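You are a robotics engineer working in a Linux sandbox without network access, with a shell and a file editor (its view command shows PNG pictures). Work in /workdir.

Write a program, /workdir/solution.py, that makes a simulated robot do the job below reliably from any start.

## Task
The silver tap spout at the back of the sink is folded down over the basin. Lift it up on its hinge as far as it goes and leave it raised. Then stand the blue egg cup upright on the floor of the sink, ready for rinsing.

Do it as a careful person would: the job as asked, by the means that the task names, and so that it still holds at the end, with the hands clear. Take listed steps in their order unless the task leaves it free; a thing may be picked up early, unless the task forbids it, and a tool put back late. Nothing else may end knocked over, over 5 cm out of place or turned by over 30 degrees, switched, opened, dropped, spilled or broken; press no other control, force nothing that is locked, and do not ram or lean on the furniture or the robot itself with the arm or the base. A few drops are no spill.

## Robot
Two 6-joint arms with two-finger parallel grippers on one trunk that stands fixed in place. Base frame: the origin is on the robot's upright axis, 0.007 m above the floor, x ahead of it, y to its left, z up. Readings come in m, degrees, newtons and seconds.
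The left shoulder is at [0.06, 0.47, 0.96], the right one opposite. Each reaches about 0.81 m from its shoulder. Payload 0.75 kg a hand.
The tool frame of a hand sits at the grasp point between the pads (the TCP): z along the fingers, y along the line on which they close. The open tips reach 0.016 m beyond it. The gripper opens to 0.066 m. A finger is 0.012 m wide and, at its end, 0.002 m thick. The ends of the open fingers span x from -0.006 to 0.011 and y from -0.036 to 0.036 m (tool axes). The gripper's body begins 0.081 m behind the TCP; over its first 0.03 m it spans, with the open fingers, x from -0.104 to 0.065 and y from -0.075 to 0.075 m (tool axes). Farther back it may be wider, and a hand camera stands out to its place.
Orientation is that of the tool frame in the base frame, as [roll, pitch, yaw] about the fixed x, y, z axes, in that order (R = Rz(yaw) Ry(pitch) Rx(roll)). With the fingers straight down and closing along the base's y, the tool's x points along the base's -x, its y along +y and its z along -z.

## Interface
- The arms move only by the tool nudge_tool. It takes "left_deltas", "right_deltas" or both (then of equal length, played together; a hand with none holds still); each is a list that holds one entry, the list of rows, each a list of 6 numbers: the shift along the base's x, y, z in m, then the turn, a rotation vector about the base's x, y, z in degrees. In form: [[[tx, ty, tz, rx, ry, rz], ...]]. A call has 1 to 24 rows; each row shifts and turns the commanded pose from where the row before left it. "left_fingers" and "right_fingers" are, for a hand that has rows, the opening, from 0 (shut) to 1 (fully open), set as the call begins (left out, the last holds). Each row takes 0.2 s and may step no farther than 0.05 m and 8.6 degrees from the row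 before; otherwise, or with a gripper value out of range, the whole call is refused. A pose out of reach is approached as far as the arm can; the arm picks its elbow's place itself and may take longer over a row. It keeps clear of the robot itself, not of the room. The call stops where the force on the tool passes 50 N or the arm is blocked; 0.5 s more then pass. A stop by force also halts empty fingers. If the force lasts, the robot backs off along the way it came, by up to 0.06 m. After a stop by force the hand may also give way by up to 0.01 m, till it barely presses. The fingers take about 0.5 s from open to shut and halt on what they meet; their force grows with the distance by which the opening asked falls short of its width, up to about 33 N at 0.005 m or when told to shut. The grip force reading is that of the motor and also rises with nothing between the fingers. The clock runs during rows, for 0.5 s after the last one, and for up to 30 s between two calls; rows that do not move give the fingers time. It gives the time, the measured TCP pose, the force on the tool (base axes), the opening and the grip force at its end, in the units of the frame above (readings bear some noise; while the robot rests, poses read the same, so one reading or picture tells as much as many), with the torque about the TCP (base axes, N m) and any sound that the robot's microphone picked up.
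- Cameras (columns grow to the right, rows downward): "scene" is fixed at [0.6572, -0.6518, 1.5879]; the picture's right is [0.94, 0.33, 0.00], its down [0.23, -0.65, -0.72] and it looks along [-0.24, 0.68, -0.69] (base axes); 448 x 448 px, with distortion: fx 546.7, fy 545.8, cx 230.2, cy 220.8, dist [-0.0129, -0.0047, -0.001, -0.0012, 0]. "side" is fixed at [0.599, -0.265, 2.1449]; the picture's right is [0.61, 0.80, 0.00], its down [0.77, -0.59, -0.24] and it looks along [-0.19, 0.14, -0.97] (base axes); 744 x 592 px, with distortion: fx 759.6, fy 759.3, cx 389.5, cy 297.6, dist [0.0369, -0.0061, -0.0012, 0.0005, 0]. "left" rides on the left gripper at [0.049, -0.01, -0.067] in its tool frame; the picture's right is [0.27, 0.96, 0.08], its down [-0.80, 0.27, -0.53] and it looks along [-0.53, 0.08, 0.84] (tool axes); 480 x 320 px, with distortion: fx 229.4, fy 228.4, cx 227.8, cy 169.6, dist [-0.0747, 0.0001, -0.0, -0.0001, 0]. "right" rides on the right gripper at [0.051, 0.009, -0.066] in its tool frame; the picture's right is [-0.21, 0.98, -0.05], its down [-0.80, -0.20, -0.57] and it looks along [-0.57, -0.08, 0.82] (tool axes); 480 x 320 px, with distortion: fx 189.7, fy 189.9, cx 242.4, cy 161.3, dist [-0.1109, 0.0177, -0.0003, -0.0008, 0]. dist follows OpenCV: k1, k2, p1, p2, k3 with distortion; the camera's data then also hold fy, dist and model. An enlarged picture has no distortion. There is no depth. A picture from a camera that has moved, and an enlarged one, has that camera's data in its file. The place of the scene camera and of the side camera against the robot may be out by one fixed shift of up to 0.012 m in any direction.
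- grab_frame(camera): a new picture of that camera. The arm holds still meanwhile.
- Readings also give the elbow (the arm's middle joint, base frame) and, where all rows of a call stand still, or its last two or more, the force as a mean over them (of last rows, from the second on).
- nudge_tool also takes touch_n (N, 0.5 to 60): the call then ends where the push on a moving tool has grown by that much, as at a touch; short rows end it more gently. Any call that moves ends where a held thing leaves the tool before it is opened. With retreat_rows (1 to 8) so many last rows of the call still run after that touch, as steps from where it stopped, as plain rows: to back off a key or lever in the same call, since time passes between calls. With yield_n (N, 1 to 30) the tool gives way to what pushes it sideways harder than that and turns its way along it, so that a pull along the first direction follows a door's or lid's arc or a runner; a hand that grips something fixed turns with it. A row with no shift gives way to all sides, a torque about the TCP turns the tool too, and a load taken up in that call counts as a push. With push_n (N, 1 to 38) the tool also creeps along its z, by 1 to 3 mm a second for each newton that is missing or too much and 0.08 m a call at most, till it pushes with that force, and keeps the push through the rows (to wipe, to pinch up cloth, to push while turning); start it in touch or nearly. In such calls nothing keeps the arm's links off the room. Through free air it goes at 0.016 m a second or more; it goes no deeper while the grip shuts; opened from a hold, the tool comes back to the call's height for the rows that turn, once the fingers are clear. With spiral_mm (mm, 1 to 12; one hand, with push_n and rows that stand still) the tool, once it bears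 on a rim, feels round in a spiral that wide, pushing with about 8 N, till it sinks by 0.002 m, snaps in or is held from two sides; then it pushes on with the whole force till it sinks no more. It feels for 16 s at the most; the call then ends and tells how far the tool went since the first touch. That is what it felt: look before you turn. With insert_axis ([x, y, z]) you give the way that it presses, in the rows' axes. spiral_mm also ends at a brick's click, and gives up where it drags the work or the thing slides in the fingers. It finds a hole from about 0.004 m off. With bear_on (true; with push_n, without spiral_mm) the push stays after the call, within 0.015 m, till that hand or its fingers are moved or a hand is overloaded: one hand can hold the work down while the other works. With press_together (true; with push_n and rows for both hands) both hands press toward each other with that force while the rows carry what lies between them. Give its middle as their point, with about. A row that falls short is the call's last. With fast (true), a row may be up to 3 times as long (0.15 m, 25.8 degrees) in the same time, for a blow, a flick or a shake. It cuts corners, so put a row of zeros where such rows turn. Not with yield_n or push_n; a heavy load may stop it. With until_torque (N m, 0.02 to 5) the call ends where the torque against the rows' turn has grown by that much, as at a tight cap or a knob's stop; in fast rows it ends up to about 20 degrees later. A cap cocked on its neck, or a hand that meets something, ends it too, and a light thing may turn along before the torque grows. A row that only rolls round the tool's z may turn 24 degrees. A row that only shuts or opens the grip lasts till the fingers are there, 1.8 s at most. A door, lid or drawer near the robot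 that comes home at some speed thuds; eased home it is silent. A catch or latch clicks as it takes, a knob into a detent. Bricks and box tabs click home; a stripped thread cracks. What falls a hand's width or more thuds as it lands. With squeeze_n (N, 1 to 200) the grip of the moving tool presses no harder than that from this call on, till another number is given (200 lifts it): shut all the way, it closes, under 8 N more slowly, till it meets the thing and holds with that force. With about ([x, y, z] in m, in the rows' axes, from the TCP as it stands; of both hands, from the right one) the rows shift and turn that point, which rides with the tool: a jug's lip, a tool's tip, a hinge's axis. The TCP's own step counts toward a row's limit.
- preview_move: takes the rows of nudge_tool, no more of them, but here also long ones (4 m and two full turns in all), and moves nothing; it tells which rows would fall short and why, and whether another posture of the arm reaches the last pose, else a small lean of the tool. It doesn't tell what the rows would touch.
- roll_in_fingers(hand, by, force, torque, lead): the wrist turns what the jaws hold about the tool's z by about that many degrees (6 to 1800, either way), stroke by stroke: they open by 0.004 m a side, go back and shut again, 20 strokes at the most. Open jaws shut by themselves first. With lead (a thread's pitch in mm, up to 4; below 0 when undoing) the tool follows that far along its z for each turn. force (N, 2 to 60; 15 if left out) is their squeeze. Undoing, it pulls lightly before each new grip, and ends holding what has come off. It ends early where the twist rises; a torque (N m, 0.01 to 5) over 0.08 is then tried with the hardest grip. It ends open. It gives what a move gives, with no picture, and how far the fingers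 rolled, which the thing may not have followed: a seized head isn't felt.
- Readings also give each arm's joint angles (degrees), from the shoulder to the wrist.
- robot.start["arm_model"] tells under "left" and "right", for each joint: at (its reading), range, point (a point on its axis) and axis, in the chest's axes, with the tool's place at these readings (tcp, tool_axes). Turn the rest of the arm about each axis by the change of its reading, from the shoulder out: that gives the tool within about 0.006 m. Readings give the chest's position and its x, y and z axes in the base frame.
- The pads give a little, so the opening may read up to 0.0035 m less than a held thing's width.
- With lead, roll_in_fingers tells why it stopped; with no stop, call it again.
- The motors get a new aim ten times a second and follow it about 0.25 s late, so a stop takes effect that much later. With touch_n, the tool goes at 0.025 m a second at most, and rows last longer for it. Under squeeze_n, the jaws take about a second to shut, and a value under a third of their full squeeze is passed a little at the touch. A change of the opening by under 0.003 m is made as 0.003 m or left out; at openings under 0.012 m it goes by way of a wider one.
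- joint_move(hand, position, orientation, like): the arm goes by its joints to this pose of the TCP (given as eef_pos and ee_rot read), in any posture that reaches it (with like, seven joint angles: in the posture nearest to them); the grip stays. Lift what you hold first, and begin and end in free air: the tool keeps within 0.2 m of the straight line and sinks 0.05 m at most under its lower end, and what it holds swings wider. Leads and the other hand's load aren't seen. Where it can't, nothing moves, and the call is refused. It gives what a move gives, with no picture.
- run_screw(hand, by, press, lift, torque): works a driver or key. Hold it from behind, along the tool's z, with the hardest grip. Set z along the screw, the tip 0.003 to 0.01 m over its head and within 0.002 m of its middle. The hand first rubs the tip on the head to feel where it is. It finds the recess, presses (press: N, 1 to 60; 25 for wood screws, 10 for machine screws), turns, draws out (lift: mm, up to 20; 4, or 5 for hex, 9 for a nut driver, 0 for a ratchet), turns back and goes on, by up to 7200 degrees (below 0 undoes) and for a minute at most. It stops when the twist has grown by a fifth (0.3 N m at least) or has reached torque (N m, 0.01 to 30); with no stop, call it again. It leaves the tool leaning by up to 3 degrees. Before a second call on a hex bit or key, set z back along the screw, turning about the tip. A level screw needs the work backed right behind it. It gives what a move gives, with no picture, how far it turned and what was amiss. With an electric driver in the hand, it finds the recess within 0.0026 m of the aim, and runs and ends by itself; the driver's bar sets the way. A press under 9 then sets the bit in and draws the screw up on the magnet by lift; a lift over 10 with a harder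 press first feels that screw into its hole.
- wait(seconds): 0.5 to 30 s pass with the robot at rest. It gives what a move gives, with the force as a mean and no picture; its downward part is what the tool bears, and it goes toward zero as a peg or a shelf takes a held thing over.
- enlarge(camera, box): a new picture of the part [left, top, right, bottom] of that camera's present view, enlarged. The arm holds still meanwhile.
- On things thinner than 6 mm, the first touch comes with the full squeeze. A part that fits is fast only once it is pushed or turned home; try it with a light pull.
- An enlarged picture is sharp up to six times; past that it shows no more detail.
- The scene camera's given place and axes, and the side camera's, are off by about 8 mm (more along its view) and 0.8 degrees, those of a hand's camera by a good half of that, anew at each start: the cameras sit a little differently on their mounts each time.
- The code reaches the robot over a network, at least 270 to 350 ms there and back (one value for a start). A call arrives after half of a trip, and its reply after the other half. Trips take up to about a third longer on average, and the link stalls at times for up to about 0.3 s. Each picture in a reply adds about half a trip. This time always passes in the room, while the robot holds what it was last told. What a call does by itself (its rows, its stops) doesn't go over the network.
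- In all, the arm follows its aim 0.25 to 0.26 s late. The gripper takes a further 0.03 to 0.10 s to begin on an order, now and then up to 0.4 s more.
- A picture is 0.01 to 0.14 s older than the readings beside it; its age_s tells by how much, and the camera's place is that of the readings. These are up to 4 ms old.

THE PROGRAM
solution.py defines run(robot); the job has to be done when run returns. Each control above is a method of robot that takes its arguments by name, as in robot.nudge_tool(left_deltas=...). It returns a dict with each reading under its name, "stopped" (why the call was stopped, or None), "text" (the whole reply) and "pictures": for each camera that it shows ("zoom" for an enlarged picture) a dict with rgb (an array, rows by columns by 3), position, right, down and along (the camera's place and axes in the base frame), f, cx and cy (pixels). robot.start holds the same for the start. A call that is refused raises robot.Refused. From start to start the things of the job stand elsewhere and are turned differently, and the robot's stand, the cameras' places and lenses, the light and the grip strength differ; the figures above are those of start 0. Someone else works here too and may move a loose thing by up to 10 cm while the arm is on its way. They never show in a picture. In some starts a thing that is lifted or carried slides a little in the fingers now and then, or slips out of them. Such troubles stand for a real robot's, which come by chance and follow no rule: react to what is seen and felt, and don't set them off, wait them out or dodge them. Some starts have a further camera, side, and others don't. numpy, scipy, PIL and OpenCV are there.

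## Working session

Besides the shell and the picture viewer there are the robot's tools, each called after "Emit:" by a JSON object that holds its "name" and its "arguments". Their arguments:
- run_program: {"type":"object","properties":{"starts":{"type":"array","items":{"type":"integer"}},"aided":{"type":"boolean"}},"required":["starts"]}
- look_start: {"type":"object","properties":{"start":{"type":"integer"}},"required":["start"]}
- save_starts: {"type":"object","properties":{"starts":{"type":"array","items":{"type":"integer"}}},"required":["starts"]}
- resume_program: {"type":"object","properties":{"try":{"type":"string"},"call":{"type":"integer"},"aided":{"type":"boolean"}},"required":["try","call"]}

Start 0 reads:
clock: 0.0
left_eef_pos: [0.29, 0.0122, 1.0747]
left_ee_rot: [179.2, -0.3, 179.9]
left_ft_force: [2.0, -4.6, 2.5]
left_torque: [0.15, 0.06, 0.01]
left_grip_width: 0.0661
left_grasp_force: 0.1
left_joint angles: [63.3, 42.6, 0.0, 20.9, 0.0, 117.4, 63.2]
left_elbow: [0.1709, 0.2489, 1.1411]
right_eef_pos: [0.3474, -0.3393, 1.1051]
right_ee_rot: [-179.8, -0.6, 180.0]
right_ft_force: [-0.8, -0.3, -0.4]
right_torque: [-0.03, 0.04, -0.02]
right_grip_width: 0.0661
right_grasp_force: 0.1
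right_joint angles: [24.4, -7.3, 0.0, 89.7, 0.0, 98.3, 24.4]
right_elbow: [0.0791, -0.461, 1.265]
chest position: [-0.0, -0.0, 0.9601]
chest axes: [[1.0, -0.0004, 0.0], [0.0004, 1.0, 0.0], [0.0, 0.0, 1.0]]
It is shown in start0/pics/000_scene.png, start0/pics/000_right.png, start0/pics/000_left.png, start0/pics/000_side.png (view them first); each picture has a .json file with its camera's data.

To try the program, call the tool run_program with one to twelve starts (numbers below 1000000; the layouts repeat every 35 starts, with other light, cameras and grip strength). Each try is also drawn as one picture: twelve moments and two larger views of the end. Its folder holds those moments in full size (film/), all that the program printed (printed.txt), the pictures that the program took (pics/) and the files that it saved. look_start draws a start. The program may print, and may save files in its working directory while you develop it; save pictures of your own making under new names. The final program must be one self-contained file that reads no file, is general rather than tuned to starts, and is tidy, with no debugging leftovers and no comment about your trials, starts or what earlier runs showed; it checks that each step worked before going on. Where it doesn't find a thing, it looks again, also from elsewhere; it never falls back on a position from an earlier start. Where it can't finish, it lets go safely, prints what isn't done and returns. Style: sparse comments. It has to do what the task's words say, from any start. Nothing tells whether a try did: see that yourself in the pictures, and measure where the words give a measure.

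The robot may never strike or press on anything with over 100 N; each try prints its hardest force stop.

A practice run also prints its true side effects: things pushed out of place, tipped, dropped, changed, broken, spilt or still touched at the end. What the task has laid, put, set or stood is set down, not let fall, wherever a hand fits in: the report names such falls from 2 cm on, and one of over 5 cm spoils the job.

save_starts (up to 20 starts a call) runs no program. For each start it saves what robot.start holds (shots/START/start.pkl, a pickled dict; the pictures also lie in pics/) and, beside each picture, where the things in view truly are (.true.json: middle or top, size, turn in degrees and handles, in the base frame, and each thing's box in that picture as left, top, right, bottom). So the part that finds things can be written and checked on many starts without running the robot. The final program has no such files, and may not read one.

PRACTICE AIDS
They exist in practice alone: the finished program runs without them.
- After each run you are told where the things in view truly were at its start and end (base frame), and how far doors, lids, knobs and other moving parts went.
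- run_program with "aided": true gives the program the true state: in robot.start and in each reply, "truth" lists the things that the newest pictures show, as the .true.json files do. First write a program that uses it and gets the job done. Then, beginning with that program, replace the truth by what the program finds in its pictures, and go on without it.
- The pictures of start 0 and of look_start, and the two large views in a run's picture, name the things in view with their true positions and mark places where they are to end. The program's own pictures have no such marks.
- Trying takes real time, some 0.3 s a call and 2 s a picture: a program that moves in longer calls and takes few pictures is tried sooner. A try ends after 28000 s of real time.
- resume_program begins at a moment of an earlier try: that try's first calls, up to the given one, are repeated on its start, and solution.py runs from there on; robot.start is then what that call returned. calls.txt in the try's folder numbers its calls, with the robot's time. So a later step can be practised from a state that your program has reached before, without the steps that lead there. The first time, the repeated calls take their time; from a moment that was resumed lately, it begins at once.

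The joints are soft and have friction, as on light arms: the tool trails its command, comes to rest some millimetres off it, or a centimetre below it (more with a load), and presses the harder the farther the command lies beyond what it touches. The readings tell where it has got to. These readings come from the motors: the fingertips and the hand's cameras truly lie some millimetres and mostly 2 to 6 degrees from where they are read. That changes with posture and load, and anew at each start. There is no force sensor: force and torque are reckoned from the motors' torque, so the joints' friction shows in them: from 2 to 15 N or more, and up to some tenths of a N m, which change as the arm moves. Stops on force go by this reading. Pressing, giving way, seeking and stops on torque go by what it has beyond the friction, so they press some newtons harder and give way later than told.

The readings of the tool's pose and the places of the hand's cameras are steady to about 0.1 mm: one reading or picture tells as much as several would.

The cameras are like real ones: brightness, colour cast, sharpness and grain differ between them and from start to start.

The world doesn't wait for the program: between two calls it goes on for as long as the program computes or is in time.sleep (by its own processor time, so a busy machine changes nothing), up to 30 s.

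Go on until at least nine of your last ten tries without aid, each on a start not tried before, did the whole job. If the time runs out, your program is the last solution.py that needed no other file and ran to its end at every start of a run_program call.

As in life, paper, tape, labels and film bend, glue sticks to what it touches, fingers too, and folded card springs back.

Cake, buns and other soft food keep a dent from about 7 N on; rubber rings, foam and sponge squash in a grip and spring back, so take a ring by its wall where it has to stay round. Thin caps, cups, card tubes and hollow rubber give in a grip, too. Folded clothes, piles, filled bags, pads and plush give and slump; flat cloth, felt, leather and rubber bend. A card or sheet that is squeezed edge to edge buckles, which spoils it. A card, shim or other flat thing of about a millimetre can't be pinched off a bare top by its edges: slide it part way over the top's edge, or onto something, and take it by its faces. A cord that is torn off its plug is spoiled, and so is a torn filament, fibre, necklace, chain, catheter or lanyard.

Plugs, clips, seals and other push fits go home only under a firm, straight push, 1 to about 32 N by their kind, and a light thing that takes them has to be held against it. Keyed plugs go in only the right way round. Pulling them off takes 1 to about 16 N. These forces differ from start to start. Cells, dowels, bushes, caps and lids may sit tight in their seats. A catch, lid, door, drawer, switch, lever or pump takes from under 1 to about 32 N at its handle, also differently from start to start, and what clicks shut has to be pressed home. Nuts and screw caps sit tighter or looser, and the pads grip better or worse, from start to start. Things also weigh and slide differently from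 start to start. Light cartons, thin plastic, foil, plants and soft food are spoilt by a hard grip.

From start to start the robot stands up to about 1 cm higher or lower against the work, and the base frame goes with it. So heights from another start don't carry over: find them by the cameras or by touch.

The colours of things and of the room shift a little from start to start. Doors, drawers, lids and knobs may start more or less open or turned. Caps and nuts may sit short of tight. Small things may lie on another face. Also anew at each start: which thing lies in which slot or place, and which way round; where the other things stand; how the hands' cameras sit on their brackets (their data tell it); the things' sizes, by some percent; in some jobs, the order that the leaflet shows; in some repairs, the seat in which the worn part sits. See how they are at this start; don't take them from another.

```bash
cd /workdir; ls -laR . | head -60; for f in start0/pics/*.json; do echo $f; cat $f; echo; done; nproc; free -g; python3 -c "import cv2,scipy,numpy;print(cv2.__version__,scipy.__version__,numpy.__version__)"; pip list 2>/dev/null | head -80
```

```text
.:
total 16
drwxr-xr-x  4 agent agent 4096 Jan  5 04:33 .
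drwxr-xr-x 22 root  root  4096 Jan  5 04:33 ..
drwxr-xr-x  2 agent agent 4096 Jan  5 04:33 pics
drwxr-xr-x  3 agent agent 4096 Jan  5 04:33 start0

./pics:
total 8
drwxr-xr-x 2 agent agent 4096 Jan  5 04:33 .
drwxr-xr-x 4 agent agent 4096 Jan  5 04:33 ..

./start0:
total 12
drwxr-xr-x 3 agent agent 4096 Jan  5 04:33 .
drwxr-xr-x 4 agent agent 4096 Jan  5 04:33 ..
drwxr-xr-x 2 agent agent 4096 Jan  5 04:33 pics

./start0/pics:
total 1432
drwxr-xr-x 2 agent agent   4096 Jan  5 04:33 .
drwxr-xr-x 3 agent agent   4096 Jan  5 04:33 ..
-rw-r--r-- 1 agent agent    275 Jan  1  1970 000_left.json
-rw-r--r-- 1 agent agent 204640 Jan  1  1970 000_left.png
-rw-r--r-- 1 agent agent    280 Jan  1  1970 000_right.json
-rw-r--r-- 1 agent agent 240534 Jan  1  1970 000_right.png
-rw-r--r-- 1 agent agent    277 Jan  1  1970 000_scene.json
-rw-r--r-- 1 agent agent 341991 Jan  1  1970 000_scene.png
-rw-r--r-- 1 agent agent    274 Jan  1  1970 000_side.json
-rw-r--r-- 1 agent agent 649131 Jan  1  1970 000_side.png
start0/pics/000_left.json
{"position": [0.2417, 0.001, 1.1416], "right": [-0.2734, 0.9598, -0.0629], "down": [0.8066, 0.2644, 0.5286], "along": [0.5241, 0.0938, -0.8465], "f": 229.4, "cx": 227.8, "cy": 169.6, "fy": 228.4, "dist": [-0.0747, 0.0001, -0.0, -0.0001, 0], "model": "radial", "age_s": 0.029}
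start0/pics/000_right.json
{"position": [0.2974, -0.3293, 1.1729], "right": [0.2065, 0.9775, 0.0428], "down": [0.8024, -0.1943, 0.5642], "along": [0.5598, -0.0821, -0.8245], "f": 189.7, "cx": 242.4, "cy": 161.3, "fy": 189.9, "dist": [-0.1109, 0.0177, -0.0003, -0.0008, 0], "model": "radial", "age_s": 0.015}
start0/pics/000_scene.json
{"position": [0.6572, -0.6518, 1.5879], "right": [0.9447, 0.328, 0.0], "down": [0.2266, -0.6527, -0.7229], "along": [-0.2371, 0.6829, -0.6909], "f": 546.7, "cx": 230.2, "cy": 220.8, "fy": 545.8, "dist": [-0.0129, -0.0047, -0.001, -0.0012, 0], "model": "radial", "age_s": 0.047}
start0/pics/000_side.json
{"position": [0.599, -0.265, 2.1449], "right": [0.6064, 0.7951, 0.0], "down": [0.7723, -0.589, -0.2381], "along": [-0.1893, 0.1444, -0.9712], "f": 759.6, "cx": 389.5, "cy": 297.6, "fy": 759.3, "dist": [0.0369, -0.0061, -0.0012, 0.0005, 0], "model": "radial", "age_s": 0.044}
2
               total        used        free      shared  buff/cache   available
Mem:               3           0           3           0           0           3
Swap:              0           0           0
4.12.0 1.16.1 2.3.5
```

View /workdir/start0/pics/000_scene.png

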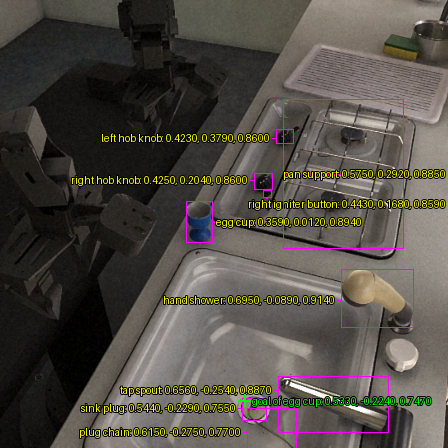

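View /workdir/start0/pics/000_side.png

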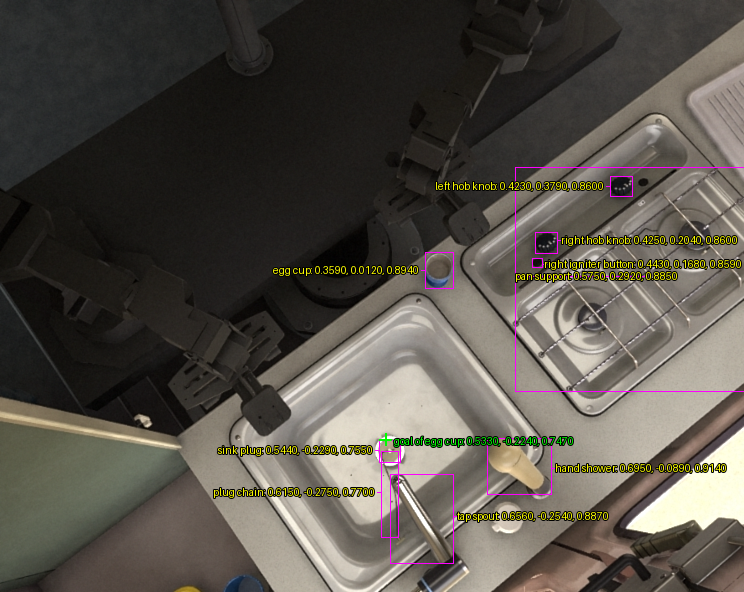

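View /workdir/start0/pics/000_left.png

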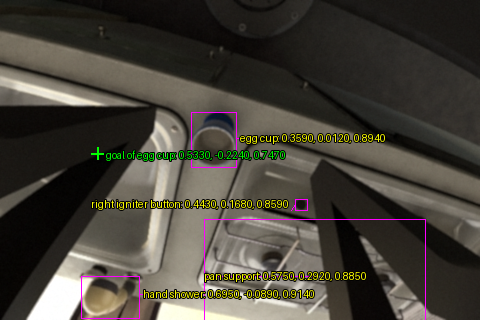

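View /workdir/start0/pics/000_right.png

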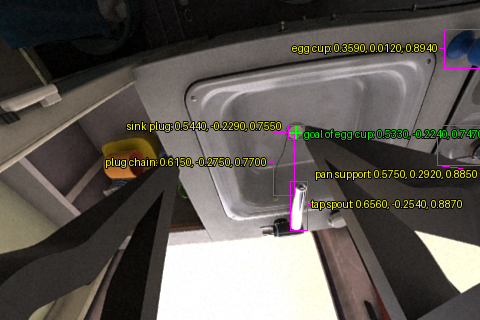

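Emit:
{"name": "save_starts", "arguments": {"starts": [0,1,2,3,4,5,6,7,8,9,10,11,12,13,14,15,16,17,18,19]}}

```text
shots/0: start.pkl, pics/000_scene.true.json, pics/000_right.true.json, pics/000_left.true.json, pics/000_side.true.json
shots/1: start.pkl, pics/000_scene.true.json, pics/000_right.true.json, pics/000_left.true.json, pics/000_side.true.json
shots/2: start.pkl, pics/000_scene.true.json, pics/000_right.true.json, pics/000_left.true.json, pics/000_side.true.json
shots/3: start.pkl, pics/000_scene.true.json, pics/000_right.true.json, pics/000_left.true.json, pics/000_side.true.json
shots/4: start.pkl, pics/000_scene.true.json, pics/000_right.true.json, pics/000_left.true.json, pics/000_side.true.json
shots/5: start.pkl, pics/000_scene.true.json, pics/000_right.true.json, pics/000_left.true.json, pics/000_side.true.json
shots/6: start.pkl, pics/000_scene.true.json, pics/000_right.true.json, pics/000_left.true.json, pics/000_side.true.json
shots/7: start.pkl, pics/000_scene.true.json, pics/000_right.true.json, pics/000_left.true.json, pics/000_side.true.json
shots/8: start.pkl, pics/000_scene.true.json, pics/000_right.true.json, pics/000_left.true.json, pics/000_side.true.json
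shots/9: start.pkl, pics/000_scene.true.json, pics/000_right.true.json, pics/000_left.true.json, pics/000_side.true.json
shots/10: start.pkl, pics/000_scene.true.json, pics/000_right.true.json, pics/000_left.true.json, pics/000_side.true.json
shots/11: start.pkl, pics/000_scene.true.json, pics/000_right.true.json, pics/000_left.true.json, pics/000_side.true.json
shots/12: start.pkl, pics/000_scene.true.json, pics/000_right.true.json, pics/000_left.true.json, pics/000_side.true.json
shots/13: start.pkl, pics/000_scene.true.json, pics/000_right.true.json, pics/000_left.true.json, pics/000_side.true.json
shots/14: start.pkl, pics/000_scene.true.json, pics/000_right.true.json, pics/000_left.true.json, pics/000_side.true.json
shots/15: start.pkl, pics/000_scene.true.json, pics/000_right.true.json, pics/000_left.true.json, pics/000_side.true.json
shots/16: start.pkl, pics/000_scene.true.json, pics/000_right.true.json, pics/000_left.true.json, pics/000_side.true.json
shots/17: start.pkl, pics/000_scene.true.json, pics/000_right.true.json, pics/000_left.true.json, pics/000_side.true.json
shots/18: start.pkl, pics/000_scene.true.json, pics/000_right.true.json, pics/000_left.true.json, pics/000_side.true.json
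shots/19: start.pkl, pics/000_scene.true.json, pics/000_right.true.json, pics/000_left.true.json, pics/000_side.true.json
```

```bash
cd /workdir; ls -R shots | head -40; for f in shots/0/pics/*true.json; do echo $f; cat $f; echo; done
```

```text
shots:
0
1
10
11
12
13
14
15
16
17
18
19
2
3
4
5
6
7
8
9

shots/0:
pics
start.pkl

shots/0/pics:
000_left.json
000_left.png
000_left.true.json
000_right.json
000_right.png
000_right.true.json
000_scene.json
000_scene.png
000_scene.true.json
000_side.json
000_side.png
000_side.true.json

shots/0/pics/000_left.true.json
{"time_s": 0.0, "things": [{"name": "tap spout", "centre": [0.656, -0.254, 0.887], "handles": [[0.65, -0.254, 0.887]], "moves": "turns", "axis": [0.01, -1.0, 0.0], "pivot": [0.75, -0.277, 0.888], "now": 52.0, "shut_open": [0.0, 52.0]}, {"name": "egg cup", "centre": [0.359, 0.012, 0.894], "size": [0.048, 0.048, 0.063], "yaw": 178.0, "tilt": 0, "foot_top_z": [0.863, 0.925], "box": [191, 112, 236, 167]}, {"name": "sink", "top": [0.533, -0.224, 0.747], "size": [0.27, 0.22], "yaw": -89.0}, {"name": "right igniter button", "centre": [0.443, 0.168, 0.859], "handles": [[0.442, 0.168, 0.861]], "moves": "slides", "axis": [0.53, 0.0, -0.85], "now": -0.0, "shut_open": [0.0, 0.003], "box": [295, 199, 307, 210]}, {"name": "right hob knob", "centre": [0.425, 0.204, 0.86], "handles": [[0.424, 0.204, 0.861]], "moves": "turns", "axis": [-0.53, 0.0, 0.85], "pivot": [0.431, 0.204, 0.849], "now": 0.0, "shut_open": [0.0, 150.0]}, {"name": "sink plug", "centre": [0.544, -0.229, 0.755], "size": [0.039, 0.039, 0.031], "yaw": -114.0, "tilt": 0, "foot_top_z": [0.74, 0.771]}, {"name": "pan support", "centre": [0.575, 0.292, 0.885], "size": [0.455, 0.2, 0.026], "yaw": -89.0, "tilt": 0, "foot_top_z": [0.872, 0.898], "box": [204, 219, 425, 329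]}, {"name": "plug chain", "centre": [0.615, -0.275, 0.77], "corners": [[0.664, -0.303, 0.839], [0.54, -0.238, 0.761], [0.539, -0.242, 0.757], [0.664, -0.303, 0.836]], "top_z": 0.839}, {"name": "hand shower", "centre": [0.695, -0.089, 0.914], "size": [0.066, 0.118, 0.15], "yaw": -90.0, "tilt": 1, "foot_top_z": [0.838, 0.991], "box": [81, 276, 139, 318]}, {"name": "left hob knob", "centre": [0.423, 0.379, 0.86], "handles": [[0.422, 0.379, 0.861]], "moves": "turns", "axis": [-0.53, 0.0, 0.85], "pivot": [0.43, 0.379, 0.849], "now": 0.0, "shut_open": [0.0, 150.0]}]}
shots/0/pics/000_right.true.json
{"time_s": 0.0, "things": [{"name": "tap spout", "centre": [0.656, -0.254, 0.887], "handles": [[0.65, -0.254, 0.887]], "moves": "turns", "axis": [0.01, -1.0, 0.0], "pivot": [0.75, -0.277, 0.888], "now": 52.0, "shut_open": [0.0, 52.0], "box": [290, 181, 307, 230]}, {"name": "egg cup", "centre": [0.359, 0.012, 0.894], "size": [0.048, 0.048, 0.063], "yaw": 178.0, "tilt": 0, "foot_top_z": [0.863, 0.925], "box": [444, 29, 485, 68]}, {"name": "sink", "top": [0.533, -0.224, 0.747], "size": [0.27, 0.22], "yaw": -89.0}, {"name": "right igniter button", "centre": [0.443, 0.168, 0.859], "handles": [[0.442, 0.168, 0.861]], "moves": "slides", "axis": [0.53, 0.0, -0.85], "now": -0.0, "shut_open": [0.0, 0.003]}, {"name": "right hob knob", "centre": [0.425, 0.204, 0.86], "handles": [[0.424, 0.204, 0.861]], "moves": "turns", "axis": [-0.53, 0.0, 0.85], "pivot": [0.431, 0.204, 0.849], "now": 0.0, "shut_open": [0.0, 150.0]}, {"name": "sink plug", "centre": [0.544, -0.229, 0.755], "size": [0.039, 0.039, 0.031], "yaw": -114.0, "tilt": 0, "foot_top_z": [0.74, 0.771], "box": [288, 125, 303, 139]}, {"name": "pan support", "centre": [0.575, 0.292, 0.885], "size": [0.455, 0.2, 0.026], "yaw": -89.0, "tilt":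 0, "foot_top_z": [0.872, 0.898], "box": [437, 125, 487, 165]}, {"name": "plug chain", "centre": [0.615, -0.275, 0.77], "corners": [[0.664, -0.303, 0.839], [0.54, -0.238, 0.761], [0.539, -0.242, 0.757], [0.664, -0.303, 0.836]], "top_z": 0.839, "box": [273, 132, 294, 195]}, {"name": "hand shower", "centre": [0.695, -0.089, 0.914], "size": [0.066, 0.118, 0.15], "yaw": -90.0, "tilt": 1, "foot_top_z": [0.838, 0.991]}, {"name": "left hob knob", "centre": [0.423, 0.379, 0.86], "handles": [[0.422, 0.379, 0.861]], "moves": "turns", "axis": [-0.53, 0.0, 0.85], "pivot": [0.43, 0.379, 0.849], "now": 0.0, "shut_open": [0.0, 150.0]}]}
shots/0/pics/000_scene.true.json
{"time_s": 0.0, "things": [{"name": "tap spout", "centre": [0.656, -0.254, 0.887], "handles": [[0.65, -0.254, 0.887]], "moves": "turns", "axis": [0.01, -1.0, 0.0], "pivot": [0.75, -0.277, 0.888], "now": 52.0, "shut_open": [0.0, 52.0], "box": [278, 376, 388, 432]}, {"name": "egg cup", "centre": [0.359, 0.012, 0.894], "size": [0.048, 0.048, 0.063], "yaw": 178.0, "tilt": 0, "foot_top_z": [0.863, 0.925], "box": [186, 201, 212, 242]}, {"name": "sink", "top": [0.533, -0.224, 0.747], "size": [0.27, 0.22], "yaw": -89.0}, {"name": "right igniter button", "centre": [0.443, 0.168, 0.859], "handles": [[0.442, 0.168, 0.861]], "moves": "slides", "axis": [0.53, 0.0, -0.85], "now": -0.0, "shut_open": [0.0, 0.003], "box": [263, 190, 271, 197]}, {"name": "right hob knob", "centre": [0.425, 0.204, 0.86], "handles": [[0.424, 0.204, 0.861]], "moves": "turns", "axis": [-0.53, 0.0, 0.85], "pivot": [0.431, 0.204, 0.849], "now": 0.0, "shut_open": [0.0, 150.0], "box": [254, 173, 272, 189]}, {"name": "sink plug", "centre": [0.544, -0.229, 0.755], "size": [0.039, 0.039, 0.031], "yaw": -114.0, "tilt": 0, "foot_top_z": [0.74, 0.771], "box": [242, 398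, 266, 420]}, {"name": "pan support", "centre": [0.575, 0.292, 0.885], "size": [0.455, 0.2, 0.026], "yaw": -89.0, "tilt": 0, "foot_top_z": [0.872, 0.898], "box": [283, 99, 403, 248]}, {"name": "plug chain", "centre": [0.615, -0.275, 0.77], "corners": [[0.664, -0.303, 0.839], [0.54, -0.238, 0.761], [0.539, -0.242, 0.757], [0.664, -0.303, 0.836]], "top_z": 0.839, "box": [247, 408, 296, 451]}, {"name": "hand shower", "centre": [0.695, -0.089, 0.914], "size": [0.066, 0.118, 0.15], "yaw": -90.0, "tilt": 1, "foot_top_z": [0.838, 0.991], "box": [341, 269, 413, 327]}, {"name": "left hob knob", "centre": [0.423, 0.379, 0.86], "handles": [[0.422, 0.379, 0.861]], "moves": "turns", "axis": [-0.53, 0.0, 0.85], "pivot": [0.43, 0.379, 0.849], "now": 0.0, "shut_open": [0.0, 150.0], "box": [276, 129, 293, 143]}]}
shots/0/pics/000_side.true.json
{"time_s": 0.0, "things": [{"name": "tap spout", "centre": [0.656, -0.254, 0.887], "handles": [[0.65, -0.254, 0.887]], "moves": "turns", "axis": [0.01, -1.0, 0.0], "pivot": [0.75, -0.277, 0.888], "now": 52.0, "shut_open": [0.0, 52.0], "box": [390, 474, 453, 563]}, {"name": "egg cup", "centre": [0.359, 0.012, 0.894], "size": [0.048, 0.048, 0.063], "yaw": 178.0, "tilt": 0, "foot_top_z": [0.863, 0.925], "box": [425, 252, 453, 288]}, {"name": "sink", "top": [0.533, -0.224, 0.747], "size": [0.27, 0.22], "yaw": -89.0}, {"name": "right igniter button", "centre": [0.443, 0.168, 0.859], "handles": [[0.442, 0.168, 0.861]], "moves": "slides", "axis": [0.53, 0.0, -0.85], "now": -0.0, "shut_open": [0.0, 0.003], "box": [532, 258, 542, 267]}, {"name": "right hob knob", "centre": [0.425, 0.204, 0.86], "handles": [[0.424, 0.204, 0.861]], "moves": "turns", "axis": [-0.53, 0.0, 0.85], "pivot": [0.431, 0.204, 0.849], "now": 0.0, "shut_open": [0.0, 150.0], "box": [535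, 232, 557, 253]}, {"name": "sink plug", "centre": [0.544, -0.229, 0.755], "size": [0.039, 0.039, 0.031], "yaw": -114.0, "tilt": 0, "foot_top_z": [0.74, 0.771], "box": [379, 440, 400, 462]}, {"name": "pan support", "centre": [0.575, 0.292, 0.885], "size": [0.455, 0.2, 0.026], "yaw": -89.0, "tilt": 0, "foot_top_z": [0.872, 0.898], "box": [515, 167, 776, 391]}, {"name": "plug chain", "centre": [0.615, -0.275, 0.77], "corners": [[0.664, -0.303, 0.839], [0.54, -0.238, 0.761], [0.539, -0.242, 0.757], [0.664, -0.303, 0.836]], "top_z": 0.839, "box": [381, 451, 398, 537]}, {"name": "hand shower", "centre": [0.695, -0.089, 0.914], "size": [0.066, 0.118, 0.15], "yaw": -90.0, "tilt": 1, "foot_top_z": [0.838, 0.991], "box": [487, 438, 551, 494]}, {"name": "left hob knob", "centre": [0.423, 0.379, 0.86], "handles": [[0.422, 0.379, 0.861]], "moves": "turns", "axis": [-0.53, 0.0, 0.85], "pivot": [0.43, 0.379, 0.849], "now": 0.0, "shut_open": [0.0, 150.0], "box": [610, 176, 632, 196]}]}
```

Emit:
{"name": "save_starts", "arguments": {"starts": [20,21,22,23,24,25,26,27,28,29,30,31,32,33,34,35,36,37,38,39]}}

```text
shots/20: start.pkl, pics/000_scene.true.json, pics/000_right.true.json, pics/000_left.true.json, pics/000_side.true.json
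shots/21: start.pkl, pics/000_scene.true.json, pics/000_right.true.json, pics/000_left.true.json, pics/000_side.true.json
shots/22: start.pkl, pics/000_scene.true.json, pics/000_right.true.json, pics/000_left.true.json, pics/000_side.true.json
shots/23: start.pkl, pics/000_scene.true.json, pics/000_right.true.json, pics/000_left.true.json, pics/000_side.true.json
shots/24: start.pkl, pics/000_scene.true.json, pics/000_right.true.json, pics/000_left.true.json, pics/000_side.true.json
shots/25: start.pkl, pics/000_scene.true.json, pics/000_right.true.json, pics/000_left.true.json, pics/000_side.true.json
shots/26: start.pkl, pics/000_scene.true.json, pics/000_right.true.json, pics/000_left.true.json, pics/000_side.true.json
shots/27: start.pkl, pics/000_scene.true.json, pics/000_right.true.json, pics/000_left.true.json, pics/000_side.true.json
shots/28: start.pkl, pics/000_scene.true.json, pics/000_right.true.json, pics/000_left.true.json, pics/000_side.true.json
shots/29: start.pkl, pics/000_scene.true.json, pics/000_right.true.json, pics/000_left.true.json, pics/000_side.true.json
shots/30: start.pkl, pics/000_scene.true.json, pics/000_right.true.json, pics/000_left.true.json, pics/000_side.true.json
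shots/31: start.pkl, pics/000_scene.true.json, pics/000_right.true.json, pics/000_left.true.json, pics/000_side.true.json
shots/32: start.pkl, pics/000_scene.true.json, pics/000_right.true.json, pics/000_left.true.json, pics/000_side.true.json
shots/33: start.pkl, pics/000_scene.true.json, pics/000_right.true.json, pics/000_left.true.json, pics/000_side.true.json
shots/34: start.pkl, pics/000_scene.true.json, pics/000_right.true.json, pics/000_left.true.json, pics/000_side.true.json
shots/35: start.pkl, pics/000_scene.true.json, pics/000_right.true.json, pics/000_left.true.json, pics/000_side.true.json
shots/36: start.pkl, pics/000_scene.true.json, pics/000_right.true.json, pics/000_left.true.json, pics/000_side.true.json
shots/37: start.pkl, pics/000_scene.true.json, pics/000_right.true.json, pics/000_left.true.json, pics/000_side.true.json
shots/38: start.pkl, pics/000_scene.true.json, pics/000_right.true.json, pics/000_left.true.json, pics/000_side.true.json
shots/39: start.pkl, pics/000_scene.true.json, pics/000_right.true.json, pics/000_left.true.json, pics/000_side.true.json
```

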